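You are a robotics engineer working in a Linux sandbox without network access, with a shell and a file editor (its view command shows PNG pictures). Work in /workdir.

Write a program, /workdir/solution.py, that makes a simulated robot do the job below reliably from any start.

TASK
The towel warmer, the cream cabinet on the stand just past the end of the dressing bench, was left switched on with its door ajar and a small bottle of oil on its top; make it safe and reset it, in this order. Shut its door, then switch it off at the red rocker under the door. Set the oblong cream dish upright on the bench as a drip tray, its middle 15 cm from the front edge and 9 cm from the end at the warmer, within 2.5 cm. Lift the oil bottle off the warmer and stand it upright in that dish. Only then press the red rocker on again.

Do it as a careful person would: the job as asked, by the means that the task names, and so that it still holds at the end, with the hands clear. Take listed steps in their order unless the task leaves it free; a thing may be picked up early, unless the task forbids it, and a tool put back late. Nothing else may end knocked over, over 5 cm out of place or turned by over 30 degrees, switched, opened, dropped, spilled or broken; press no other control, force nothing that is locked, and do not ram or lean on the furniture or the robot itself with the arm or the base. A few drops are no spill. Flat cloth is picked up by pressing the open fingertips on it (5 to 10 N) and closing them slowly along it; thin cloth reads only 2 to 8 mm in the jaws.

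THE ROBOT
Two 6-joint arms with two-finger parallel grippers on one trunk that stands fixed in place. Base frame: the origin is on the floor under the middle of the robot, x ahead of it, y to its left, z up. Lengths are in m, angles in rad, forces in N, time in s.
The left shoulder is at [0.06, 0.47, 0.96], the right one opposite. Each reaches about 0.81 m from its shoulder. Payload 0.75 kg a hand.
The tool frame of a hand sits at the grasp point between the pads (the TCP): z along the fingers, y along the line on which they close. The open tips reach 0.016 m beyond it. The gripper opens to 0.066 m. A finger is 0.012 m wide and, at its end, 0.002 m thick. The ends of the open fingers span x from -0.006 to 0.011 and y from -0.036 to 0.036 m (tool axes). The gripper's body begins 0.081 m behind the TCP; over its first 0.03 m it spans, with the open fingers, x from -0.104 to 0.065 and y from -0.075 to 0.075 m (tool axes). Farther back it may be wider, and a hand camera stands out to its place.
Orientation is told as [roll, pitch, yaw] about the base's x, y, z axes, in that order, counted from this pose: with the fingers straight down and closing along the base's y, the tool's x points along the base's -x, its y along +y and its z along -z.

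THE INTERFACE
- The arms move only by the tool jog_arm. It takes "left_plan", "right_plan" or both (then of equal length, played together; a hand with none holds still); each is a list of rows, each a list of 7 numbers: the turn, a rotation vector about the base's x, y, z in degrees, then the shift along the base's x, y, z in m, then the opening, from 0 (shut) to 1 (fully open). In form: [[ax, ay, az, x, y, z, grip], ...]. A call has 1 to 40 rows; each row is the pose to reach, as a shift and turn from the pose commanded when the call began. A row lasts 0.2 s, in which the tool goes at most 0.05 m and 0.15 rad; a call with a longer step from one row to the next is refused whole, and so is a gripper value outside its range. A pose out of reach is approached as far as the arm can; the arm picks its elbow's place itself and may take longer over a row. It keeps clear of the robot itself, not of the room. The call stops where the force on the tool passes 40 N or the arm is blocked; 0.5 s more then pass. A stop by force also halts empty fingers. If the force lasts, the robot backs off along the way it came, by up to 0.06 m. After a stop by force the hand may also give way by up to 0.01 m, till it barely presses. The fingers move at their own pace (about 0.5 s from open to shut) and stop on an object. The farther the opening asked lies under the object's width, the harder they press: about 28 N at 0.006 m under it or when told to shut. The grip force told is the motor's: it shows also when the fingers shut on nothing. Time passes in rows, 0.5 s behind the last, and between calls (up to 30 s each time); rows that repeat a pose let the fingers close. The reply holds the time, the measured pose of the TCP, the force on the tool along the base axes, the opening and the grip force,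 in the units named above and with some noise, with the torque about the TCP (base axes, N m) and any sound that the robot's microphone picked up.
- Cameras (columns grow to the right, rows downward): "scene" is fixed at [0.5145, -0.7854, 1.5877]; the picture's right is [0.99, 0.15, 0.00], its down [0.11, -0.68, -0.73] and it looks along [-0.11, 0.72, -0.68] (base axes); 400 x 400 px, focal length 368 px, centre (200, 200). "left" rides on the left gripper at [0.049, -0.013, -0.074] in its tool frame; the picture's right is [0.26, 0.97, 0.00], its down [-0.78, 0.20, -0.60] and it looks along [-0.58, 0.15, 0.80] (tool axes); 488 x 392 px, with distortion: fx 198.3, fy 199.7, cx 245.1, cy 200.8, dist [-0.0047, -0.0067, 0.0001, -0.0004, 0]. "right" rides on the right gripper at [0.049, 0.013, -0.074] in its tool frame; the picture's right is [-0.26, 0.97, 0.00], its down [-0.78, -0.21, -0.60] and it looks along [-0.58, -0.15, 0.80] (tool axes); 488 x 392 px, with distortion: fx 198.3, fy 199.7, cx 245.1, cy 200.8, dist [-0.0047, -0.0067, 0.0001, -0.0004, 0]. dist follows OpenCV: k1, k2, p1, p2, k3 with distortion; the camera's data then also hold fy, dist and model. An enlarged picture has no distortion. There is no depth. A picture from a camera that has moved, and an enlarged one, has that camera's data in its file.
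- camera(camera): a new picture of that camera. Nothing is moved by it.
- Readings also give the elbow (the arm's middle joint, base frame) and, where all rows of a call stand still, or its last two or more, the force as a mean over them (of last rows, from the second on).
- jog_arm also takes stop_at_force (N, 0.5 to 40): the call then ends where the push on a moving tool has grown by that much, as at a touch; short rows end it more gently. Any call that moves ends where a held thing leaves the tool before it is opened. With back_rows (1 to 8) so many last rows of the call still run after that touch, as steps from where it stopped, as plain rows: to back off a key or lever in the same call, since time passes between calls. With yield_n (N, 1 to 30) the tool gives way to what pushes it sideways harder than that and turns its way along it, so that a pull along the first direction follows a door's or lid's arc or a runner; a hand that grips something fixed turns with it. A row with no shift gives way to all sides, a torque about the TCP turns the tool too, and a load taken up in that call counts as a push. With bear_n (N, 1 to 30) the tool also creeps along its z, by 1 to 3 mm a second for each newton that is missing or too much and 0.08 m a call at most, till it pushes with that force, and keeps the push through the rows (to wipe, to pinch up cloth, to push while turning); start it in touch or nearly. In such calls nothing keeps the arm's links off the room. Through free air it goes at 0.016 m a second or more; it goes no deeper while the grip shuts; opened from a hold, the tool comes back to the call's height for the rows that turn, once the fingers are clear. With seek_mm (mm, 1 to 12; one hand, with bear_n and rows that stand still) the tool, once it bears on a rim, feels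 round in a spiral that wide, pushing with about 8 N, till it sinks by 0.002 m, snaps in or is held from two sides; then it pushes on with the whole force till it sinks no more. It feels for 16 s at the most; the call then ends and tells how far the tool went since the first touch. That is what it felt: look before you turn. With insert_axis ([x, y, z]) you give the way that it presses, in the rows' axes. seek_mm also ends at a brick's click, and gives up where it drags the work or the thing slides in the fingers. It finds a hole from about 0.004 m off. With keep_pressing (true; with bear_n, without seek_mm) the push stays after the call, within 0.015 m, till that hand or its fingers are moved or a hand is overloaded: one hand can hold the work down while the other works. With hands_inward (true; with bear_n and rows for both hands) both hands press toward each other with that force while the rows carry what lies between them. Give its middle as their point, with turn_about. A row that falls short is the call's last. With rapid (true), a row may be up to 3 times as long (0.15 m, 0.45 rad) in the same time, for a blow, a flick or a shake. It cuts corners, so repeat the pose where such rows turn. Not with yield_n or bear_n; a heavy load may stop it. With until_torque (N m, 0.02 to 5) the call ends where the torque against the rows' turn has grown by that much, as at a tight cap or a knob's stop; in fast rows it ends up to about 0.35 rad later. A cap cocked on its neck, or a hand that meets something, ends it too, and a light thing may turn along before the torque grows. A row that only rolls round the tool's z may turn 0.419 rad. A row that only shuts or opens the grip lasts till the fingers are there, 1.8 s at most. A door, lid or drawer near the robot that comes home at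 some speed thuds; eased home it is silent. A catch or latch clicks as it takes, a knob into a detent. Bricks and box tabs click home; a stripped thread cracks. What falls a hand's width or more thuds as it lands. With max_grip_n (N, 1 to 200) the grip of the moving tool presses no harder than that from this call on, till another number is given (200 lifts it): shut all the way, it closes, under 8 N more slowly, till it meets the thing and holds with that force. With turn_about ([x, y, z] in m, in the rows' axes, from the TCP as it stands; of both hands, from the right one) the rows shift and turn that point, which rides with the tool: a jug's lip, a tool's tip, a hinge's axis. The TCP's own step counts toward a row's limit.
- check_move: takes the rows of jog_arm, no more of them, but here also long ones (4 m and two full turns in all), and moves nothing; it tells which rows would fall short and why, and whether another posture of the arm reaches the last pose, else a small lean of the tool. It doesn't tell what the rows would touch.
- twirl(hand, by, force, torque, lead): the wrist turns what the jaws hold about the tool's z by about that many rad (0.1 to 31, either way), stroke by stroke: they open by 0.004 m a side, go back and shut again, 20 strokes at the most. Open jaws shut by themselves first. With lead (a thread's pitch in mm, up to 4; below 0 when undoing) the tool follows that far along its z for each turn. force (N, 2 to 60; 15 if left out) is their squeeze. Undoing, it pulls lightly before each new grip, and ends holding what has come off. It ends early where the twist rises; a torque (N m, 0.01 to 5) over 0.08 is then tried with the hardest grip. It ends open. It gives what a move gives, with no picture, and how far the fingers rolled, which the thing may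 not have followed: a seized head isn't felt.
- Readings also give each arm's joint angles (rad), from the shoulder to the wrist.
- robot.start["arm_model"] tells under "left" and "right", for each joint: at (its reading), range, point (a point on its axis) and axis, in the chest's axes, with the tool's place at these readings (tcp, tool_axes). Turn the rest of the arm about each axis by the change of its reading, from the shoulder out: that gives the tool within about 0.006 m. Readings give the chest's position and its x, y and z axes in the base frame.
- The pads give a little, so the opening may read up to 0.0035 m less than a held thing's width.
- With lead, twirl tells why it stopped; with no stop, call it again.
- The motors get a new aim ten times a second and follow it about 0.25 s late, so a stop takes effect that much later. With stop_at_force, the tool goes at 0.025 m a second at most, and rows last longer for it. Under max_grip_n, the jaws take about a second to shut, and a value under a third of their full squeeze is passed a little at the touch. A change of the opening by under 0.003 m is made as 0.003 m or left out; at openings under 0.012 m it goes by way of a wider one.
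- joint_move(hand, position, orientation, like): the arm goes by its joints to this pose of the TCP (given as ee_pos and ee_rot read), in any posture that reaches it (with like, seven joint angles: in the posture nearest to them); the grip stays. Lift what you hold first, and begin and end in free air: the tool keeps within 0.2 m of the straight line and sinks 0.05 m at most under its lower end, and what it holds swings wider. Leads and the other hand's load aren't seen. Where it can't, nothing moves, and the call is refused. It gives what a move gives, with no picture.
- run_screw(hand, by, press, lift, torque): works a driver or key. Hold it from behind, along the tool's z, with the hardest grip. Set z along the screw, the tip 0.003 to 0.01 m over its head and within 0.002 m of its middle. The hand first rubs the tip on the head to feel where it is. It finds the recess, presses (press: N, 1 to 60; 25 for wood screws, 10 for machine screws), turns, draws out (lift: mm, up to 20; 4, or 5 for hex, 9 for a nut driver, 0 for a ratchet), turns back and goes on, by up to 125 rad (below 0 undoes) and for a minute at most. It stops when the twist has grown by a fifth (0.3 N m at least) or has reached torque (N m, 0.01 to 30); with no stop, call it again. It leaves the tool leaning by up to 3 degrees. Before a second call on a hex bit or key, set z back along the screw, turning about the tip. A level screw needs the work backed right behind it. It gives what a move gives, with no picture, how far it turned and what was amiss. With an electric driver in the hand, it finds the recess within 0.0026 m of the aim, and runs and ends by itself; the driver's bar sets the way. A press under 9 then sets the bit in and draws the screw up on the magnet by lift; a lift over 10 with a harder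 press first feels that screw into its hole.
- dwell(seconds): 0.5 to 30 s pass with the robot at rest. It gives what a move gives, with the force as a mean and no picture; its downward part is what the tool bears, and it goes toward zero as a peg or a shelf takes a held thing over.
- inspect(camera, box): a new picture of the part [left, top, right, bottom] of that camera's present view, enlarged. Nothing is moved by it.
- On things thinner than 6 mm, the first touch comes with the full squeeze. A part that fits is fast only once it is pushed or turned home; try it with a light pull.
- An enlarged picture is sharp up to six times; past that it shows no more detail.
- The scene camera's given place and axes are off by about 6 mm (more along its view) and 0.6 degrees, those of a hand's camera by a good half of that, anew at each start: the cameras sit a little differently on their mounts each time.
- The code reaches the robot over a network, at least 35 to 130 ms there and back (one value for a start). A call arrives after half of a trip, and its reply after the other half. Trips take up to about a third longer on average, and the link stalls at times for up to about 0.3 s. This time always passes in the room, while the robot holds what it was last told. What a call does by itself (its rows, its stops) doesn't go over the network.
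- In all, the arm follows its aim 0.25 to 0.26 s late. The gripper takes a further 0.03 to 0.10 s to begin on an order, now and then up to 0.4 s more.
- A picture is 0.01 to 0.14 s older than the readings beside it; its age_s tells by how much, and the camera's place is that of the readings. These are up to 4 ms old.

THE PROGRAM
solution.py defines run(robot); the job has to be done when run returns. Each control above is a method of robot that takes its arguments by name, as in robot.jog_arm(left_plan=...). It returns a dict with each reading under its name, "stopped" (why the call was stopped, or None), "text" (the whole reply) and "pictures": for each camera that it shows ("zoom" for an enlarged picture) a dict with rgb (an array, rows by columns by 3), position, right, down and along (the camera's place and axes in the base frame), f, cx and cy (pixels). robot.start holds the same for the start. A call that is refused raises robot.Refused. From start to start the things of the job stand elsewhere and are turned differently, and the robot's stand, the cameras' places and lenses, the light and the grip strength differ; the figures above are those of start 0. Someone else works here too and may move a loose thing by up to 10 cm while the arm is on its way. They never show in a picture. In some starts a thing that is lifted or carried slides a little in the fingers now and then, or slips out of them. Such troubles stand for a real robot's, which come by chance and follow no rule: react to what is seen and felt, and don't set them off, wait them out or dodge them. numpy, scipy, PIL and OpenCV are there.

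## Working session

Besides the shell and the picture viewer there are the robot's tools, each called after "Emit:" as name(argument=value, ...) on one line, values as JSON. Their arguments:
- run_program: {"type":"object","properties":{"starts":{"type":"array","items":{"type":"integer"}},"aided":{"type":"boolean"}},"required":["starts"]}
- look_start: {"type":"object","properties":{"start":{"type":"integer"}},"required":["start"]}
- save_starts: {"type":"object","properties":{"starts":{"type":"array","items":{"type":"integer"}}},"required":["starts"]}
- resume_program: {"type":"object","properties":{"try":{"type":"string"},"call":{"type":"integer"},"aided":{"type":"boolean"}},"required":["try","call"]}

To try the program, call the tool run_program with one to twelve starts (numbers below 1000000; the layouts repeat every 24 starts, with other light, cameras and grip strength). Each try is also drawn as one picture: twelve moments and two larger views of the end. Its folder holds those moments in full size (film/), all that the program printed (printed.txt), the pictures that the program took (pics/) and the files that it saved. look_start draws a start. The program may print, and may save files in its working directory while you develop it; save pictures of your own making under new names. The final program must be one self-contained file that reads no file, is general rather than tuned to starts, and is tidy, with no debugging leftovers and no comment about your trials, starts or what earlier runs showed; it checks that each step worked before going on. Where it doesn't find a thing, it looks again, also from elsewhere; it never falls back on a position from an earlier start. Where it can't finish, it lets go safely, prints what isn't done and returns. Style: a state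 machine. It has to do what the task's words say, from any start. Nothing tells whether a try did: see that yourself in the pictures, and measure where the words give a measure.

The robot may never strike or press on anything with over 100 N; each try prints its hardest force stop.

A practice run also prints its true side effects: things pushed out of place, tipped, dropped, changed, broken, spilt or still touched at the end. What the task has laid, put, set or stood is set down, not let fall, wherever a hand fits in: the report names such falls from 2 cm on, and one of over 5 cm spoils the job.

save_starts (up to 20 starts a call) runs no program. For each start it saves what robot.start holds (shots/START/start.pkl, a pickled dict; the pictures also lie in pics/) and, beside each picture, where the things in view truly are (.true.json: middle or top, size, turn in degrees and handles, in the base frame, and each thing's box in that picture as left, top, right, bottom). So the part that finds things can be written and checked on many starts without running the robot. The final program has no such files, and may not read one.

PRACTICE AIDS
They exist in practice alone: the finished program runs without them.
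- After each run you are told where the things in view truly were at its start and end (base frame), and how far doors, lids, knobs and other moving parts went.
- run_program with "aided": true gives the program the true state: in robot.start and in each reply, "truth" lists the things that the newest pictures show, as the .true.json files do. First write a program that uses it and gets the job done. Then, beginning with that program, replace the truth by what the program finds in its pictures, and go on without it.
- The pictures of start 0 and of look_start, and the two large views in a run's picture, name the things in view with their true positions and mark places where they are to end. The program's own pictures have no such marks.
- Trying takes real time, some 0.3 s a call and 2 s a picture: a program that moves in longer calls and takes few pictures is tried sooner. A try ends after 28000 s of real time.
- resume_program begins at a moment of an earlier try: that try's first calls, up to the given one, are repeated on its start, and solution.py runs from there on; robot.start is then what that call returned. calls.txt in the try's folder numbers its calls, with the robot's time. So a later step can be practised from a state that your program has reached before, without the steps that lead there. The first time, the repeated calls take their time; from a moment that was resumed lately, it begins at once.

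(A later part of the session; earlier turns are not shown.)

```bash
cd /workdir && cat src/c_things.py
```

```text
# ------------------------------------------------------------------ the furniture

WARMER_TOP, BENCH_TOP, STAND_TOP = 1.14, 0.85, 0.8
TRUNK = Box((-0.2373, -0.5985, 0.7762), (0.1783, 0.5985, 0.8384), 0.0)
CAMERA_DOUBT = [0.005, 0.005, 0.008, 0.0105, 0.0105, 0.0105]
FAINT = 0.012


def cabinet(warmer):
    """The warmer's frame has its origin under the door's hinge and its x into the cabinet."""
    return Box((0.03, -0.4094, 0.858), (0.307, 0.0, WARMER_TOP), 0.004, warmer)


def door_leaf(pose):
    return Box((0.002, -0.4146, 0.868), (0.031, 0.003, 1.138), 0.003, pose)


def draw_trunk(wire):
    return TRUNK.draw(wire, "trunk", "+x+z +x-z -x+z +y+z", 45, tone=DARK)


def draw_cabinet(wire, warmer, blockers=()):
    plinth = Box((0.021, -0.416, 0.817), (0.3, 0.0, 0.856), 0.003, warmer)
    cabinet(warmer).draw(wire, "cabinet", "-x+z +x+z +y+z -y+z -x-y +x-y", 20, blockers)
    return plinth.draw(wire, "cabinet", "-y-z", 15, blockers)


def draw_door(wire, pose, warmer):
    return door_leaf(pose).draw(wire, "door", "-x+z +x+z -x-y +x-y +x-z -x-z", 20, [cabinet(warmer)])


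def draw_bench(wire, corner):
    """The bench's frame has its origin under the corner of its front edge and its end at the warmer."""
    top = Box((0.0, -0.4, BENCH_TOP - 0.04), (0.3, 0.0, BENCH_TOP), 0.002, corner)
    return top.draw(top.draw(wire, "front", "-x+z", 30), "end", "+y+z", 30)


class Room:
    """The warmer, its door and the bench as the fixed camera shows them, and that camera's error."""

    def __init__(self, view):
        self.nudge = Fit(lambda nudge: draw_trunk(Wire(view.nudged(nudge))), np.zeros(6), CAMERA_DOUBT,
                         (24, 16, 10, 6, 4, 3), FAINT).values
        level = view.nudged(self.nudge)
        warmer = self._warmer_guess(level)
        corner = self._corner_guess(level, warmer)
        door = self._door_guess(level, warmer)

        def model(values):
            nudge, warmer, door, corner = self._split(values)
            leaf = warmer - [0, 0, door]
            wire = draw_cabinet(draw_trunk(Wire(view.nudged(nudge))), warmer, [door_leaf(leaf)])
            return draw_bench(draw_door(wire, leaf, warmer), corner)

        start = np.array([*self.nudge, *warmer, door, *corner[:2], corner[2] - warmer[2]])
        self.fit = Fit(model, start, CAMERA_DOUBT + [0.05] * 6 + [0.002], (10, 7, 5, 4, 3, 3), FAINT,
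                       start * ([0] * 6 + [1] * 6 + [0]))
        self.nudge, self.warmer, self.door, self.corner = self._split(self.fit.values)
        self.found = min(self.fit.support(part) for part in ("cabinet", "door", "front", "end")) > 0.45

    @staticmethod
    def _split(values):
        return values[:6], values[6:9], values[9], values[10:] + [0, 0, values[8]]

    @staticmethod
    def _warmer_guess(view):
        def model(pose):
            return draw_cabinet(Wire(view), pose)

        poses = search(model, np.array([0.55, 0.5]), (0.25, 0.3), 0.012, np.radians(np.arange(-24, 25, 6)), 0.04)
        return max((Fit(model, pose, [0.02, 0.02, 0.05], (10, 6, 4), FAINT) for pose in poses), key=Fit.support).values

    @staticmethod
    def _corner_guess(view, warmer):
        """Strong edges count for more here, since the joints of the floor run along the bench."""
        def model(pose):
            return draw_bench(Wire(view), pose)

        middle, yaws = place(warmer, (-0.11, -0.58, 0.0))[:2], warmer[2] + np.radians([-2, 0, 2])
        pose, = search(model, middle, 0.04, 0.006, yaws, 0.25, 1)
        return Fit(model, pose, [0.01, 0.01, 0.03], (6, 4, 3), FAINT).values

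    @staticmethod
    def _door_guess(view, warmer):
        yaws = warmer[2] - np.radians(np.arange(0, 110, 1.0))
        pose, = search(lambda pose: draw_door(Wire(view), pose, warmer), warmer[:2], 0, 0.004, yaws, 0.04, 1)
        return warmer[2] - pose[2]

    def door_angle(self, view):
        """How far the door stands open in a later picture, or None if it does not show."""
        fit = Fit(lambda angle: draw_door(Wire(view), self.warmer - [0, 0, angle[0]], self.warmer),
                  [self._door_guess(view, self.warmer)], [0.05], (6, 4, 3), FAINT)
        return fit.values[0] if fit.support() > 0.35 else None
```

```bash
cd /workdir && cat src/c_loose.py
```

```text
# ------------------------------------------------------------------ the dish, the bottle and the rocker

DISH_HALF, DISH_HEIGHT, DISH_FLOOR, RIB_TOP = np.array([0.0625, 0.045, 0.0]), 0.024, 0.008, 0.0095
CAP_MIDDLE, ROCKER_HALF = 0.074, np.array([0.0066, 0.0104])


class Seen:
    """A thing found in a picture: the middle of its foot, its axes, and how well its edges showed."""

    def __init__(self, fit, pos, axes, *parts):
        self.fit, self.pos, self.axes, self.support = fit, pos, axes, fit.support(*parts)
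        self.yaw = np.arctan2(axes[1, 0], axes[0, 0])
        self.tilt = np.arccos(np.clip(axes[2, 2], -1, 1))


def reaches_for(view, point, metres):
    return [np.clip(view.scale(np.asarray(point)) * reach, 2.5, 24) for reach in metres]


def dish_outline():
    """Points round the dish's rim, and their outward normals."""
    angle = np.r_[np.zeros(3), np.linspace(0.2, 1.37, 4), np.full(5, np.pi / 2)]
    share = np.ones((12, 3))
    share[:3, 1], share[7:, 0] = [0.17, 0.5, 0.83], [0.9, 0.7, 0.5, 0.3, 0.1]
    normals = np.c_[np.cos(angle), np.sin(angle), 0 * angle]
    points = share * (DISH_HALF - [0.0256, 0.0256, 0]) + 0.0256 * normals + (DISH_HEIGHT - 0.0005) * UP
    mirrors = np.array([[[x, y, 1]] for x in (-1, 1) for y in (-1, 1)])
    return (points * mirrors).reshape(-1, 3), (normals * mirrors).reshape(-1, 3)


def dish_ribs():
    """Points round the four ribs on the dish's floor, and their outward normals."""
    outline = [(0.0026 * side, y, side, 0) for side in (-1, 1) for y in (-0.015, -0.005, 0.005, 0.015)]
    outline += [(0.0, 0.0211 * side, 0, side) for side in (-1, 1)]
    ribs = np.array([(0.0209 * (k - 1.5) + x, y, DISH_FLOOR, nx, ny, 0) for k in range(4) for x, y, nx, ny in outline])
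    return ribs[:, :3], ribs[:, 3:]


DISH_RIM, DISH_RIBS = dish_outline(), dish_ribs()


def dish_wire(view, pos, axes, rough=False):
    wire = Wire(view)

    def add(part, points, normals, tone, usable=True):
        wire.add(part, points @ axes.T + pos, cross(UP, normals) @ axes.T, normals @ axes.T, tone, usable)

    (rim, outward), (ribs, aside) = DISH_RIM, DISH_RIBS
    add("rim", rim, outward, CREAM if rough else unit(CREAM - DARK))
    if not rough:
        add("rim", rim - 0.0027 * outward, outward, DARK)
        eye = (view.pos - pos) @ axes
        at_rim = ribs + (eye - ribs) * (DISH_HEIGHT - DISH_FLOOR) / max(eye[2] - DISH_FLOOR, 1e-3)
        add("ribs", ribs, aside, -DARK, (np.abs(at_rim[:, :2]) < DISH_HALF[:2] - 0.005).all(1))
    return wire


def fit_dish(view, pos, axes, spread, metres=(0.008, 0.006, 0.004, 0.003, 0.002, 0.002)):
    fit = Fit(lambda v: dish_wire(view, v[:3], turn(v[3:]) @ axes), [*pos, 0, 0, 0], spread,
              reaches_for(view, pos, metres), 0.01)
    return Seen(fit, fit.values[:3], turn(fit.values[3:]) @ axes)


def find_dish(view, middle, span):
    """The dish standing on the bench within span of middle, or None."""
    def rough(pose):
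        return dish_wire(view, np.array([*pose[:2], BENCH_TOP]), spin(pose[2]), True)

    found = []
    for pose in search(rough, middle[:2], span, 0.008, np.radians(np.arange(-90, 90, 15)), 0.03, 6):
        for x, y, yaw in search(rough, pose[:2], 0, 0.002, pose[2] + np.radians([-8, -4, 0, 4, 8]), 0.03, 2):
            found.append(fit_dish(view, np.array([x, y, BENCH_TOP]), spin(yaw), [0.01, 0.01, 0.004, 0.01, 0.01, 0.1]))
    found = [seen for seen in found if seen.support > 0.6 and seen.fit.support("ribs") > 0.4 and is_smooth(view, seen)]
    return max(found, key=lambda seen: seen.support, default=None)


def is_smooth(view, dish):
    """Whether the dish's wall is plain, unlike wicker or towelling."""
    rim, outward = DISH_RIM
    wall = view.project((rim - 0.011 * outward) @ dish.axes.T + dish.pos)
    steps = [view.sample(wall + shift, view.tones) - view.sample(wall - shift, view.tones) for shift in np.eye(2)]
    return np.median(np.hypot(*steps)[:, 0]) < 0.04


def bottle_wire(view, foot, axis):
    """The bottle's outline, and the edges of its label, which does not go all the way round."""
    wire, sight = Wire(view), view.pos - foot
    height = sight @ axis
    far = max(np.linalg.norm(sight - height * axis), 1e-6)
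    near = (sight - height * axis) / far
    side = cross(axis, near)
    # Stretches of the profile from one (level, radius, slope) to another.
    for low, high, count, tone in (((0.008, 0.0162, 0.0), (0.04, 0.0162, 0.0), 8, ANY),
                                   ((0.0435, 0.016, -0.1), (0.045, 0.0156, -0.36), 3, GLASS),
                                   ((0.047, 0.0147, -0.53), (0.055, 0.0104, -0.53), 4, GLASS),
                                   ((0.069, 0.0114, 0.0), (0.08, 0.0114, 0.0), 5, DARK)):
        level, radius, slope = np.linspace(low, high, count).T[..., None]
        cos = (radius + (height - level) * slope) / far
        for hand in (-1, 1):
            out = np.clip(cos, -0.99, 0.99) * near + hand * np.sqrt(np.maximum(1 - cos ** 2, 0.02)) * side
            past_cap = radius * out + (far * near - radius * out) * (0.07 - level) / np.maximum(height - level, 0.03)
            clear = (np.linalg.norm(past_cap, axis=1) > 0.0135) | (tone is not GLASS)
            wire.add("outline", foot + level * axis + radius * out, unit(axis + slope * out), out, tone,
                     clear & (np.abs(cos[:, 0]) < 0.95))
    for part, level, radius, way, facing, span, tone in (
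            ("outline", 0.083, 0.0105, 1, np.sign(0.083 - height), 0.8, DARK),
            ("foot", 0.001, 0.015, -1, 1, 0.9, GLASS),
            ("label", 0.006, 0.0162, -1, 1, 1.1, -0.3 * AMBER),
            ("label", 0.0413, 0.0162, 1, 1, 1.1, -0.3 * AMBER - 0.1 * DARK)):
        angle = np.linspace(-span, span, int(12 * span))[:, None]
        out = facing * np.cos(angle) * near + np.sin(angle) * side
        wire.add(part, foot + level * axis + radius * out, cross(axis, out), way * axis, tone)
    return wire


def fit_bottle(view, foot, axes, spread, metres=(0.008, 0.005, 0.003, 0.002, 0.002)):
    """Fits the place of the bottle's cap and its lean about that."""
    def pose(values):
        leaning = axes @ turn([values[3], values[4], 0.0])
        return values[:3] - CAP_MIDDLE * leaning[:, 2], leaning

    def model(values):
        foot, leaning = pose(values)
        return bottle_wire(view, foot, leaning[:, 2])

    fit = Fit(model, [*(foot + CAP_MIDDLE * axes[:, 2]), 0, 0], spread, reaches_for(view, foot, metres), 0.02)
    return Seen(fit, *pose(fit.values), "outline")


def cap_of(bottle):
    return bottle.pos + CAP_MIDDLE * bottle.axes[:, 2]


def find_bottle(view, foot, span):
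    """The bottle standing, if aslant, at the height of foot within span of it, or None."""
    def upright(pose):
        return bottle_wire(view, np.array([*pose[:2], foot[2]]), UP)

    found = []
    for pose in search(upright, foot[:2], span, 0.004, [0.0], 0.25, 8):
        seen = fit_bottle(view, np.array([*pose[:2], foot[2]]), np.eye(3), [0.015, 0.015, 0.006, 0.05, 0.05])
        if has_dark_cap(view, seen) and all(np.linalg.norm(cap_of(other) - cap_of(seen)) > 0.004 for other in found):
            found += [fit_bottle(view, cap_of(seen) - CAP_MIDDLE * axes[:, 2], axes, [0.008, 0.008, 0.005, 0.05, 0.05])
                      for axes in turn(np.outer(0.09 * np.arange(-3, 4), EY))]
    found = [seen for seen in found
             if seen.support > 0.8 and has_dark_cap(view, seen) and (np.abs(seen.pos - foot)[:2] < span).all()]
    return max(found, key=lambda seen: seen.fit.hits.sum() - 20 * seen.tilt, default=None)


def has_dark_cap(view, bottle):
    """Whether the cap is dark and the near side of the shoulder under it amber."""
    axis, angle = bottle.axes[:, 2], np.linspace(-1.2, 1.2, 7)[:, None]
    side = unit(cross(axis, view.pos - bottle.pos))
    ring = np.cos(angle) * cross(side, axis) + np.sin(angle) * side
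    cap, shoulder = (np.median(view.sample(view.project(bottle.pos + points), view.tones), 0)
                     for points in (np.outer(np.linspace(0.071, 0.079, 5), axis),
                                    np.vstack([0.0455 * axis + 0.0155 * ring, 0.049 * axis + 0.014 * ring])))
    return cap[0] < np.percentile(view.tones[..., 0], 85) - 0.45 and (cap - shoulder) @ [0, 0.6, -0.8] > 0.13


def find_rocker(view, guess, inward):
    """Where the red rocker shows on the warmer's front near guess, or None."""
    scale, red = view.scale(guess), view.tones @ np.float32([0.0, -1.0, 0.3])
    _, _, stats, middles = cv2.connectedComponentsWithStats((red - np.median(red) > 0.5).astype(np.uint8))
    found = [(area, view.on_plane(middle, guess, inward)) for area, middle in zip(stats[1:, cv2.CC_STAT_AREA], middles[1:])
             if 0.4 < area / (4 * ROCKER_HALF.prod() * scale ** 2) < 2.5]
    found = [(area, point) for area, point in found if np.linalg.norm(point - guess) < 0.06]
    return max(found, key=lambda blob: blob[0])[1] if found else None


def fit_rocker(view, face, yaw):
    """The middle of the rocker's face in an enlarged picture, its distance told by its height; or None."""
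    def model(middle):
        (side, up), z = ROCKER_HALF, middle[2]
        key = Box((0.0, -side, z - up), (0.0047, side, z + up), 0.0, (*middle[:2], yaw))
        return key.draw(Wire(view), "rocker", "-x-y +x-y -x+y +x+y -x+z +x+z -x-z +x-z", 12, tone=RED)

    fit = Fit(model, face, [0.02] * 3, (40, 28, 18, 10, 6, 4, 3), 0.05)
    return fit.values if fit.support() > 0.45 else None


def lamp_lit(view, lamp):
    """Whether the lamp beside the rocker glows; None where it is out of sight."""
    around = view.project(lamp) + view.scale(lamp) * 0.0005 * (np.mgrid[:25, :25].reshape(2, -1).T - 12)
    if view.shows(around).mean() < 0.85:
        return None
    colours = view.sample(around, view.rgb).astype(float)
    return bool((colours - np.median(colours, 0)).sum(1).max() > 90)
```

```bash
cd /workdir && cat src/d_arm.py
```

```text
# ------------------------------------------------------------------ the arms

TOOL_DOWN = np.diag([-1.0, 1.0, -1.0])
TUCKED = np.array([0.24, 0.0, 0.2])
FIRM = 25.0  # newtons as read, of which about half is the joints' friction


def attitude(yaw, tilt, bank=0.0):
    """Tool axes with the fingers pointing along yaw and tilt below level, banked about that heading."""
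    return spin(yaw) @ turn(bank * EX) @ turn((np.pi / 2 + tilt) * EY)


def in_sight(distance):
    """The point in tool axes that the hand camera sees best at this distance, clear of the fingers."""
    return np.array([0.049 - 0.17 * distance, 0.0, 0.985 * distance - 0.074])


def finger_wire(view):
    """The outline of the two open fingers, in tool axes."""
    wire = Wire(view)
    outer, near, far = np.array([[0.0078, 0.0359, 0.0158], [0.0078, 0.0329, 0.0158], [-0.0016, 0.0329, 0.0158]])
    edges = ((outer + [0.0048, 0.0087, -0.022], outer, EY, 12), (near, far, UP, 8),
             (far, far + [-0.0105, 0.0028, -0.03], -EY, 12))
    for mirror, (begin, end, outward, count) in itertools.product(([1, -1, 1], [1, 1, 1]), edges):
        points = begin + np.linspace(1 / 7, 6 / 7, count)[:, None] * (end - begin)
        wire.add("finger", points * mirror, unit(end - begin) * mirror, outward * mirror, DARK)
    return wire


def hide_fingers(view, width):
    """Leaves the fingers, that far apart, out of a picture whose camera is given in tool axes."""
    sections = ((0.016, -0.002, 0.008, 0.003), (-0.025, -0.016, 0.017, 0.02), (-0.04, -0.021, 0.02, 0.04),
                (-0.065, -0.03, 0.02, 0.045))
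    for side, pair in itertools.product((-1, 1), zip(sections, sections[1:])):
        view.hide([(x, side * (width / 2 + y), z) for z, *xs, thick in pair for x in xs for y in (0, thick)])
    return view


def straight_lines(view):
    """The rays to both ends of each long straight edge in a picture, and its weight."""
    grey = view.tones[..., 0]
    grey = np.clip(255 + 400 * (grey - np.percentile(grey, 98)), 0, 255).astype(np.uint8)
    found = cv2.createLineSegmentDetector().detect(grey)[0]
    ends = np.empty((0, 2, 2)) if found is None else found.reshape(-1, 2, 2)
    length = np.linalg.norm(ends[:, 0] - ends[:, 1], axis=1)
    keep = length > 14
    if keep.any():
        keep &= view.shows(ends.mean(1))
    return view.rays(ends[keep]), np.minimum(length[keep], 80) / 40


class Arm:
    """One arm, moved by true poses of its tool.

    The joints' readings are off by fixed amounts, which are found from the room's level and
    upright edges in the hand camera. The commands lead the joints by their friction and sag.
    Joints are counted as waist, lean of the upper arm, bend of the elbow, roll, pitch, twist.
    """

    DOUBT = np.array([0.015, 0.008, 0.008, 0.045, 0.015, 0.04])
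    SLACK = np.array([[0.003, 0.009, 0.005, 0.006, 0.001, 0.005], [-0.003, -0.011, -0.013, -0.006, -0.009, -0.005]])
    SAG = np.array([[0, -0.031, 0, 0, 0, 0], [0, -0.082, 0, 0, 0, 0]])

    def __init__(self, robot, side, rest):
        self.robot, self.side, self.rest = robot, side, rest
        model, chest = robot.start["arm_model"][side], np.array(robot.start["chest position"])
        chain = np.array([model["point"][k] for k in (1, 3, 5)] + [model["tcp"]]) + chest
        self.shoulder, self.links = chain[0], np.linalg.norm(np.diff(chain, axis=0), axis=1)
        mirror = np.sign(model["axis"][0][2])
        crank = np.arctan2(*(chain[1] - chain[0])[[0, 2]]) - model["at"][1]
        self.signs, self.zero = np.array([mirror, 1, 1, mirror, 1, mirror]), np.array([0, crank, -crank, 0, 0, 0])
        self.offsets, self.slack, self.falling = np.zeros(6), self.SLACK.copy(), np.zeros(6, int)
        self.opening, self.aim, self.lines, self.room = 1.0, None, [], np.eye(3)
        self._note(robot.start)
        self.hand = spin(-self.bearing(self.pose[0])) @ self.pose[1]
        view = self._on_tool(robot.start["pictures"][side])
        fit = Fit(lambda change: finger_wire(view.nudged(change)), np.zeros(6), [0.004] * 2 + [0.006] * 4,
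                  (30, 20, 12, 8, 4, 3), 0.04)
        self.nudge = fit.values * (fit.support() > 0.6)
        self.mount = hide_fingers(view.nudged(self.nudge), self.width)
        self.lines.append((self.joints, *straight_lines(self.mount)))

    # ---- kinematics

    def forward(self, joints):
        """TCP and tool axes at these joints; several sets of joints may be stacked."""
        joints = np.asarray(joints, float)[..., None]
        upper = turn(joints[..., 0, :] * UP) @ turn(joints[..., 1, :] * EY)
        fore = upper @ turn(joints[..., 2, :] * EY)
        tool = fore @ turn(joints[..., 3, :] * UP) @ turn(joints[..., 4, :] * EY) @ turn(joints[..., 5, :] * UP)
        return self.shoulder + sum(size * axes[..., 2] for size, axes in zip(self.links, (upper, fore, tool))), tool

    def inverse(self, pos, axes):
        wrist = pos - self.links[2] * axes[:, 2] - self.shoulder
        upper, fore, far = self.links[0], self.links[1], np.linalg.norm(wrist)
        out = np.hypot(*wrist[:2])
        waist = np.arctan2(wrist[1], wrist[0])
        lean = np.arctan2(out, wrist[2]) - np.arccos(min((far ** 2 + upper ** 2 - fore ** 2) / (2 * far * upper), 1.0))
        slope = np.arctan2(out - upper * np.sin(lean), wrist[2] - upper * np.cos(lean))
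        hand = (spin(waist) @ turn(slope * EY)).T @ axes
        roll = np.arctan(hand[1, 2] / hand[0, 2]) if np.hypot(hand[0, 2], hand[1, 2]) > 1e-6 else 0.0
        hand = spin(-roll) @ hand
        return np.array([waist, lean, slope - lean, roll, np.arctan2(hand[0, 2], hand[2, 2]),
                         np.arctan2(hand[1, 0], hand[1, 1])])

    def stretch(self, pos, axes):
        """The share of its length that the arm needs for a pose."""
        return np.linalg.norm(pos - self.links[2] * axes[:, 2] - self.shoulder) / self.links[:2].sum()

    def steepest(self, poses, most, least):
        """The steepest tilt between these degrees that keeps the elbow well bent in all of poses(tilt).

        In a nearly straight arm the joints' friction reads as a force large enough to stop it.
        Gives None where even the flattest tilt is out of reach.
        """
        for tilt in np.radians(np.arange(most, least - 1, -1)):
            stretch = max(self.stretch(*pose) for pose in poses(tilt))
            if stretch < 0.91:
                break
        return tilt if stretch < 0.98 else None

    def bearing(self, pos):
        return np.arctan2(pos[1] - self.shoulder[1], pos[0] - self.shoulder[0])

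    def facing(self, pos, tilt, twist=0.0):
        """Tool axes that point straight out from the shoulder at pos, tilt below level."""
        return attitude(self.bearing(pos), tilt) @ spin(twist)

    def bringing(self, point, target, tilt, twist=0.0):
        """The pose facing out that brings a point in tool axes to target."""
        pos = target
        for _ in range(6):
            pos = target - self.facing(pos, tilt, twist) @ point
        return pos, self.facing(pos, tilt, twist)

    @property
    def pose(self):
        return self.forward(self.joints + self.offsets)

    # ---- seeing

    def _on_tool(self, picture):
        view = View(picture)
        pos, axes = self.forward(self.joints)
        return view.posed((view.pos - pos) @ axes, axes.T @ view.axes)

    def _in_room(self, view):
        pos, axes = self.pose
        return view.posed(pos + axes @ view.pos, axes @ view.axes)

    def look(self, learn=False):
        """A picture from the hand camera at its true pose; with learn, it also refines the joints' offsets."""
        picture = self.robot.camera(camera=self.side)["pictures"][self.side]
        view = hide_fingers(self._on_tool(picture).nudged(self.nudge), self.width)
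        if learn:
            self.lines.append((self.joints, *straight_lines(view)))
            self.calibrate()
        return self._in_room(view)

    def zoom(self, point, radius):
        """An enlarged picture of what lies within radius of a point."""
        view = self._in_room(self.mount)
        middle, half = view.project(point), radius * view.scale(point)
        box = np.clip([middle - half, middle + half], 0, view.rgb.shape[1::-1]).astype(int)
        picture = self.robot.inspect(camera=self.side, box=box.ravel().tolist())["pictures"]["zoom"]
        return self._in_room(hide_fingers(self._on_tool(picture).nudged(self.nudge), self.width))

    def _slants(self, offsets):
        """By what angle each line seen so far misses each of the room's three directions."""
        slants = []
        for joints, rays, _ in self.lines:
            axes = self.room.T @ self.forward(joints + offsets)[1]
            normal, middle = (unit(v) @ np.swapaxes(axes, -1, -2) for v in (cross(rays[:, 0], rays[:, 1]), rays.sum(1)))
            slants.append(normal / np.sqrt(1.02 - middle ** 2))
        return np.concatenate(slants, -2)

    def calibrate(self):
        weights = np.concatenate([weight for _, _, weight in self.lines])
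        trials = np.vstack([self.offsets, np.random.default_rng(0).normal(size=(1500, 6)) * 1.3 * self.DOUBT])
        agreement = np.exp(-0.5 * (np.abs(self._slants(trials)).min(-1) / 0.02) ** 2) @ weights
        offsets = trials[(agreement - 0.2 * ((trials / self.DOUBT) ** 2).sum(1)).argmax()]
        for width in (0.03, 0.02, 0.015, 0.01, 0.01):
            slants = self._slants(offsets + np.vstack([np.zeros(6), 1e-3 * np.diag(self.DOUBT)]))
            slants = slants[:, np.arange(len(weights)), np.abs(slants[0]).argmin(1)]
            slopes = 1e3 * (slants[1:] - slants[0])
            weighted = slopes * weights / (1 + (slants[0] / width) ** 2) ** 2 / 0.02 ** 2
            step = np.linalg.solve(weighted @ slopes.T + np.eye(6), weighted @ slants[0] + offsets / self.DOUBT)
            offsets = offsets - step * self.DOUBT
        self.offsets = offsets

    # ---- moving

    def _note(self, reply):
        self.joints = np.delete(reply[self.side + "_joint angles"], 2) * self.signs + self.zero
        self.width, self.force = reply[self.side + "_width"], np.array(reply[self.side + "_wrist_force"])
        self.stopped, self.clicked = reply["stopped"], "click" in reply["text"]
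        self.meant = self.joints.copy()
        if self.stopped:
            self.aim = None

    def _lead(self, joints):
        """The command that brings the joints' readings from where they were last meant to these."""
        moves = np.abs(joints - self.meant) > 0.0008
        self.falling = np.where(moves, joints < self.meant, self.falling)
        self.meant = np.where(moves, joints, self.meant)
        out = self.links[0] * np.sin(joints[1]) + self.links[1] * np.sin(joints[1] + joints[2])
        return self.meant + (self.slack + out * self.SAG)[self.falling, np.arange(6)]

    def _finish(self, reply, learn):
        meant = self.meant
        self._note(reply)
        if learn and not self.stopped:
            self.slack[self.falling, np.arange(6)] += np.clip(meant - self.joints, -0.015, 0.015)
            self.slack = np.clip(self.slack, self.SLACK - 0.025, self.SLACK + 0.025)

    def _swing(self, joints):
        self.aim = self._lead(joints)
        pos, axes = self.forward(self.aim)
        like = np.insert((self.aim - self.zero) * self.signs, 2, 0.0)
        angles = Rotation.from_matrix(axes @ TOOL_DOWN).as_euler("xyz")
        return self.robot.joint_move(hand=self.side, position=pos.tolist(), orientation=angles.tolist(),
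                                     like=like.tolist())

    def _check(self):
        if self.stopped:
            raise Trouble(f"the {self.side} arm was {self.stopped}")

    def _rejoin(self):
        """After a stop the commanded pose is unknown; this sets it to where the arm stands."""
        if self.aim is None:
            self._finish(self._swing(self.joints), False)
            self._check()

    def _line(self, pos, axes, pace):
        """Joint commands along a straight line; the hand's attitude changes evenly as seen from the waist."""
        self._rejoin()
        start, first = self.pose[0], self.hand
        self.hand = spin(-self.bearing(pos)) @ axes
        swing = rotvec(self.hand @ first.T)
        count = 1 + int(max(np.linalg.norm(pos - start) / pace, np.linalg.norm(swing) / 0.08))
        for share in np.arange(1, count + 1) / count:
            point = start + share * (pos - start)
            yield point, self.inverse(point, spin(self.bearing(point)) @ turn(share * swing) @ first) - self.offsets

    def _play(self, aims, learn):
        """Plays joint commands as rows of jog_arm, split where a step would be too long."""
        pos, axes = self.forward(self.aim)
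        rows = []
        for aim in aims:
            (here, there), (was, will) = self.forward([self.aim, aim])
            count = 1 + int(max(np.linalg.norm(there - here) / 0.04, np.linalg.norm(rotvec(will @ was.T)) / 0.12))
            for point, frame in zip(*self.forward(np.linspace(self.aim, aim, count + 1)[1:])):
                rows.append([*np.degrees(rotvec(frame @ axes.T)).tolist(), *(point - pos).tolist(), self.opening])
            self.aim = aim
        self._finish(self.robot.jog_arm(**{self.side + "_plan": rows}), learn)

    def glide(self, pos, axes, pace=0.015, learn=True):
        """Goes in a straight line by pace metres a row."""
        path = [joints for _, joints in self._line(pos, axes, pace)]
        for first in range(0, len(path), 30):
            self._play([self._lead(joints) for joints in path[first:first + 30]], learn)
            self._check()

    def settle(self, pos, axes, pace=0.015, within=0.003):
        """Glides to a pose and makes up for what is left."""
        self.glide(pos, axes, pace)
        if np.linalg.norm(self.pose[0] - pos) > within:
            self.glide(pos, axes, pace)

    def feel(self, pos, axes, pace, give, within=np.inf):
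        """Creeps toward a pose till a click, a firm push or till it hangs back by give; tells whether one came.

        Sticking joints hang back too, so it takes more while the pose is farther off than within.
        """
        way = unit(pos - self.pose[0])
        for point, aim in [(point, self._lead(joints)) for point, joints in self._line(pos, axes, pace)]:
            self._play([aim], False)
            behind, left = (point - self.pose[0]) @ way, (pos - self.pose[0]) @ way
            if self.clicked or self.stopped or behind > give + max(left - within, 0.0) or -self.force @ way > FIRM:
                return True
        return False

    def back_off(self, distance):
        """Draws the hand back along its fingers."""
        pos, axes = self.pose
        self.glide(pos - distance * axes[:, 2], spin(self.bearing(pos)) @ self.hand, 0.01, learn=False)

    def tuck(self, bearing):
        """Draws the hand in and up without turning the waist, then turns to a bearing."""
        def tucked(angle):
            return self.shoulder + spin(angle) @ TUCKED, attitude(angle, np.pi / 2)

        if self.joints[4] < 0 and abs(self.joints[3]) > 0.2:
            # A wrist that is bent upward can pass through straight only with the hand in the arm's plane.
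            pos, axes = self.pose
            pos = pos - 0.05 * axes[:, 2]
            self.glide(pos, self.facing(pos, np.arcsin(-axes[2, 2])))
        pos, axes = tucked(self.bearing(self.pose[0]))
        if np.linalg.norm(self.pose[0] - pos) > 0.02:
            self.glide(pos, axes, 0.03)
        if abs(self.bearing(pos) - bearing) > 0.03:
            self.hand = attitude(0.0, np.pi / 2)
            self._finish(self._swing(self.inverse(*tucked(bearing)) - self.offsets), True)
            self._check()

    def park(self):
        self.tuck(self.rest)

    def reach_out(self, pos, axes):
        """Goes to a pose from anywhere, by way of the tucked posture."""
        self.tuck(self.bearing(pos))
        self.glide(pos, axes, 0.025)

    def grip(self, opening, rows=1):
        """Opens or shuts the fingers evenly over some rows, with the tool at rest."""
        self._rejoin()
        plan = [[0.0] * 6 + [float(share)] for share in np.linspace(self.opening, opening, rows + 1)[1:]]
        self.opening = opening
        self._note(self.robot.jog_arm(**{self.side + "_plan": plan + plan[-1:] * 2}))
```

```bash
cd /workdir && cat src/d_errand.py src/z_log.py
```

```text
# ------------------------------------------------------------------ moving things

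class Errand:
    """One arm taking a loose thing to another place.

    A subclass tells how its thing is found (find, fit), looked at (viewpoint) and held (grasp,
    carrying). Places are those of the middle of the thing's foot.
    """

    GAPS = (0.05, 0.024, 0.0)
    LIFT = 0.02
    name = opening = widths = None

    def __init__(self, arm):
        self.arm, self.hold, self.trail = arm, None, []

    def sight(self, guess, span=0.13):
        """Looks for the thing near guess, from several sides if need be; None if it is not there."""
        for farther, aside in ((0.0, 0.0), (0.05, 0.0), (0.05, 0.06), (0.05, -0.06)):
            self.arm.glide(*self.viewpoint(guess, farther, aside), pace=0.02)
            seen = self.find(self.arm.look(learn=True), guess, span)
            if seen:
                return seen
        return None

    def go_and_see(self, guess, span=0.13):
        self.arm.grip(1.0)
        self.arm.reach_out(*self.viewpoint(guess, 0.0, 0.0))
        return self.sight(guess, span)

    def follow(self, view, seen):
        """The standing thing in a new picture, if it is still about where it was seen."""
        again = self.fit(view, seen.pos, seen.axes, 0.01)
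        if again.support < self.sure:
            again = self.find(view, seen.pos, 0.025)
        return again if again and np.linalg.norm(again.pos - seen.pos) < 0.02 else None

    def approach(self, seen):
        """Brings the open fingers round the thing, looking anew at each stage; None if it has gone."""
        for gap in self.GAPS:
            for _ in range(4):
                pos, axes = self.grasp(seen)
                if self.arm.stretch(pos, axes) > 0.99:
                    raise Trouble(f"the {self.name} is out of reach")
                self.arm.glide(pos - gap * axes[:, 2], axes, 0.006 + 0.2 * gap)
                seen = self.follow(self.arm.look(), seen)
                if seen is None:
                    return None
                pos, axes = self.grasp(seen)
                miss = np.linalg.norm(pos - gap * axes[:, 2] - self.arm.pose[0])
                if miss < 0.004 + 0.1 * gap:
                    break
            else:
                return None
        return seen

    def pick(self, seen):
        """Takes the thing and lifts it a little."""
        for _ in range(4):
            self.arm.grip(self.opening)
            there = self.approach(seen)
            if there:
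                break
            self.arm.back_off(0.04)
            self.arm.grip(1.0)
            seen = self.sight(seen.pos)
            if seen is None:
                raise Trouble(f"the {self.name} is not where it was")
        else:
            raise Trouble(f"the hand did not get round the {self.name}")
        pos, axes = self.arm.pose
        self.arm.grip(0.0, 7)
        if not self.gripped():
            self.let_go()
            raise Trouble(f"the fingers missed the {self.name}")
        self.hold, self.trail = (axes.T @ (there.pos - pos), axes.T @ there.axes), []
        self.carry(there.pos + self.LIFT * UP, 0.005)
        self.measure_hold()

    def gripped(self):
        return self.widths[0] < self.arm.width < self.widths[1]

    def check_grip(self):
        if not self.gripped():
            self.hold = None
            raise Trouble(f"the {self.name} has left the fingers")

    def held(self):
        pos, axes = self.arm.pose
        return pos + axes @ self.hold[0], axes @ self.hold[1]

    def measure_hold(self):
        """Finds how the thing sits in the fingers now; it may have swung in them or slid down."""
        view, (tcp, tool), (pos, axes) = self.close_look(), self.arm.pose, self.held()
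        swings = turn(np.outer([0.0, 0.09, -0.09, 0.18, -0.18, 0.3, -0.3], tool[:, 1]))
        fits = [self.fit(view, tcp + swing @ (pos - tcp) - slide * UP, swing @ axes, 0.1)
                for slide, swing in itertools.product((0.0, 0.01, 0.02), swings)]
        best = max(fits, key=lambda seen: seen.fit.hits.sum())
        if best.support > 0.45:
            self.hold = tool.T @ (best.pos - tcp), tool.T @ best.axes

    def close_look(self):
        return self.arm.look()

    def carry(self, foot, pace=0.015):
        self.trail.append(foot)
        self.arm.settle(*self.carrying(foot), pace)
        self.check_grip()

    def touch_down(self, foot):
        """Lowers the thing by feel from just above its place."""
        self.arm.glide(*self.carrying(foot + 0.016 * UP), 0.005)
        self.measure_hold()
        self.arm.glide(*self.carrying(foot + 0.01 * UP), 0.003)
        if not self.arm.feel(*self.carrying(foot - 0.025 * UP), 0.002, give=0.0045, within=0.029):
            raise Trouble(f"nothing bears the {self.name}")

    def let_go(self):
        self.arm.grip(self.opening, 8)
        self.hold = None
        self.arm.back_off(0.07)

    def lower(self, foot):
        self.touch_down(foot)
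        self.let_go()

    def put_back(self):
        """Returns a held thing along the way it came."""
        self.check_grip()
        for foot in self.trail[-2::-1]:
            self.arm.glide(*self.carrying(foot))
        self.lower(self.trail[0] - self.LIFT * UP)


class DishErrand(Errand):
    """The dish is pinched by its long wall on the right, the hand banked to that wall's flare."""

    name, opening, widths, sure = "dish", 0.45, (0.0015, 0.01), 0.42
    find = staticmethod(find_dish)

    def __init__(self, arm, goal, yaw):
        super().__init__(arm)
        self.goal, self.yaw = goal, yaw

    @staticmethod
    def fit(view, pos, axes, lean):
        return fit_dish(view, pos, axes, [0.008, 0.008, 0.004, lean, lean, 0.1])

    def viewpoint(self, foot, farther, aside):
        return self.arm.bringing(in_sight(0.22 + farther) + aside * EY, foot, np.radians(58))

    @staticmethod
    def pinch(foot, yaw, tilt):
        wall = foot + spin(yaw) @ [0.0, 0.0035 - DISH_HALF[1], DISH_HEIGHT - 0.008]
        axes = attitude(yaw, tilt, np.radians(17))
        return wall - axes @ [0.003, 0.0, 0.009], axes

    def grasp(self, seen):
        yaw = self.yaw + (seen.yaw - self.yaw + np.pi / 2) % np.pi - np.pi / 2
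        ends = ((seen.pos + self.LIFT * UP, yaw), (self.goal + self.LIFT * UP, self.yaw))
        tilt = self.arm.steepest(lambda tilt: [self.pinch(*end, tilt) for end in ends], 68, 34)
        if tilt is None:
            raise Trouble("the dish is out of reach")
        return self.pinch(seen.pos, yaw, tilt)

    def carrying(self, foot):
        half_turns = round((np.arctan2(*self.held()[1][1::-1, 0]) - self.yaw) / np.pi)
        axes = spin(self.yaw + np.pi * half_turns) @ self.hold[1].T
        return foot - axes @ self.hold[0], axes


class BottleErrand(Errand):
    """The bottle is held low on its cap, which leaves it room to slide; the fingers tilt that far below level."""

    name, opening, widths, sure = "bottle", 1.0, (0.012, 0.03), 0.72
    PADS = np.array([0.002, 0.0, 0.002])
    find = staticmethod(find_bottle)

    def __init__(self, arm, tilt):
        super().__init__(arm)
        self.tilt = tilt

    @staticmethod
    def fit(view, pos, axes, lean):
        return fit_bottle(view, pos, axes, [0.005, 0.005, 0.005, lean, lean])

    def close_look(self):
        foot, axes = self.held()
        return self.arm.zoom(foot + 0.045 * axes[:, 2], 0.055)

    def look_past(self):
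        """A picture with the held bottle left out."""
        view, (foot, axes) = self.arm.look(), self.held()
        view.hide(bottle_wire(view, foot, axes[:, 2]).points)
        return view

    def viewpoint(self, foot, farther, aside):
        return self.arm.bringing(in_sight(0.19 + farther) + aside * EY, foot + 0.045 * UP, self.tilt)

    def grasp(self, seen):
        return self.arm.bringing(self.PADS, cap_of(seen) - 0.009 * seen.axes[:, 2], self.tilt)

    def carrying(self, foot):
        x, y, z = self.hold[1][:, 2]
        tilt = np.clip(np.arcsin(-z), max(self.tilt - 0.25, 0.05), self.tilt + 0.25)
        return self.arm.bringing(self.hold[0], foot, tilt, np.arctan2(y, -x))




import pickle, sys, traceback
LOG=[];ZLOG=[];_out=open('log.txt','w')
def _w(*a): _print(*a,file=_out,flush=True)
_print=print
def print(*a):
    _w('##',*a)
    if len(a)==1: _print(*a)
def _wrap(name):
    f=getattr(Arm,name)
    def g(self,*a,**k):
        try: return f(self,*a,**k)
        finally:
            p,R=self.pose
            extra=''
            if name in('glide','feel'): extra=f'err={np.round((p-a[0])*1e3,1)} rot={np.degrees(np.linalg.norm(rotvec(R@a[1].T))):.1f}'
            if name=='_play' and sys._getframe(1).f_code.co_name=='feel': extra=f"lag={np.round((p-sys._getframe(1).f_locals['point'])*1e3,1)}"
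            if name!='_play' or extra:
                r=self.last
                _w(f"[{N[0]}] t={r['time_s']} {self.side[0]} {name} p={np.round(p,4)} {extra} w={self.width} F={r[self.side+'_wrist_force']}",self.stopped or '',*[l for l in r['text'].split('\n') if 'heard' in l])
    setattr(Arm,name,g)
_note=Arm._note
def _n(self,r): self.last=r;_note(self,r)
Arm._note=_n
for _k in('glide','feel','grip','_play'): _wrap(_k)
def _wl(name):
    f=getattr(Arm,name)
    def g(self,*a,**k):
        v=f(self,*a,**k)
        (LOG if name=='look' else ZLOG).append((N[0],self.side,v.pos,v.axes,self.width,self.pose,self.offsets))
        if k.get('learn'): _w(f'[{N[0]}] {name} {self.side} off={np.degrees(self.offsets).round(1)}')
        return v
    setattr(Arm,name,g)
_wl('look');_wl('zoom')
def _we(name):
    f=getattr(Errand,name)
    def g(self,*a,**k):
        h=self.hold;r=f(self,*a,**k)
        if name=='measure_hold':
            _w(f'[{N[0]}] hold {self.name} d={np.round((self.hold[0]-h[0])*1e3,1)} turn={np.degrees(rotvec(self.hold[1]@h[1].T)).round(1)} up={self.held()[1][:,2].round(3)} foot={self.held()[0].round(4)}','KEPT' if self.hold is h else '', max(SUP[-21:]))
        else: _w(f'[{N[0]}] {name} {self.name}',r and (r.pos.round(4),round(float(r.yaw),3),round(float(r.support),2),round(float(np.degrees(r.tilt)),1)))
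        return r
    setattr(Errand,name,g)
for _k in('sight','follow','measure_hold'): _we(_k)
SUP=[];_si=Seen.__init__
def _s(self,*a): _si(self,*a);SUP.append(round(float(self.support),2))
Seen.__init__=_s
def _wj(name):
    f=getattr(Job,name)
    def g(self): _w('=====',name);return f(self)
    setattr(Job,name,g)
for _k in('survey','shut_door','switch_off','switch_on','take_stock','set_dish','fetch_bottle','stand_bottle','empty_dish','look_over','withdraw'): _wj(_k)
N=[0];T={}
class _R:
    def __init__(s,r): s._r=r;s.start=r.start;s.Refused=r.Refused
    def __getattr__(s,k):
        f=getattr(s._r,k)
        def g(**kw):
            N[0]+=1;r=f(**kw)
            for t in r.get('truth',[]):
                if t['name'] in('soap dish','oil dropper bottle','lid','towel warmer switch'):
                    v=(t.get('centre'),t.get('tilt',t.get('now')))
                    if T.get(t['name'])!=v: T[t['name']]=v;_w('      truth',t['name'][-6:],*v)
            return r
        return g
_run=run
def run(robot):
    np.set_printoptions(suppress=True,linewidth=200,precision=4)
    try: _run(_R(robot))
    except Exception: _print('EXC',traceback.format_exc().strip().split('\n')[-1][:200]);_w(traceback.format_exc())
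    pickle.dump(LOG,open('log.pkl','wb'));pickle.dump(ZLOG,open('zlog.pkl','wb'))
```

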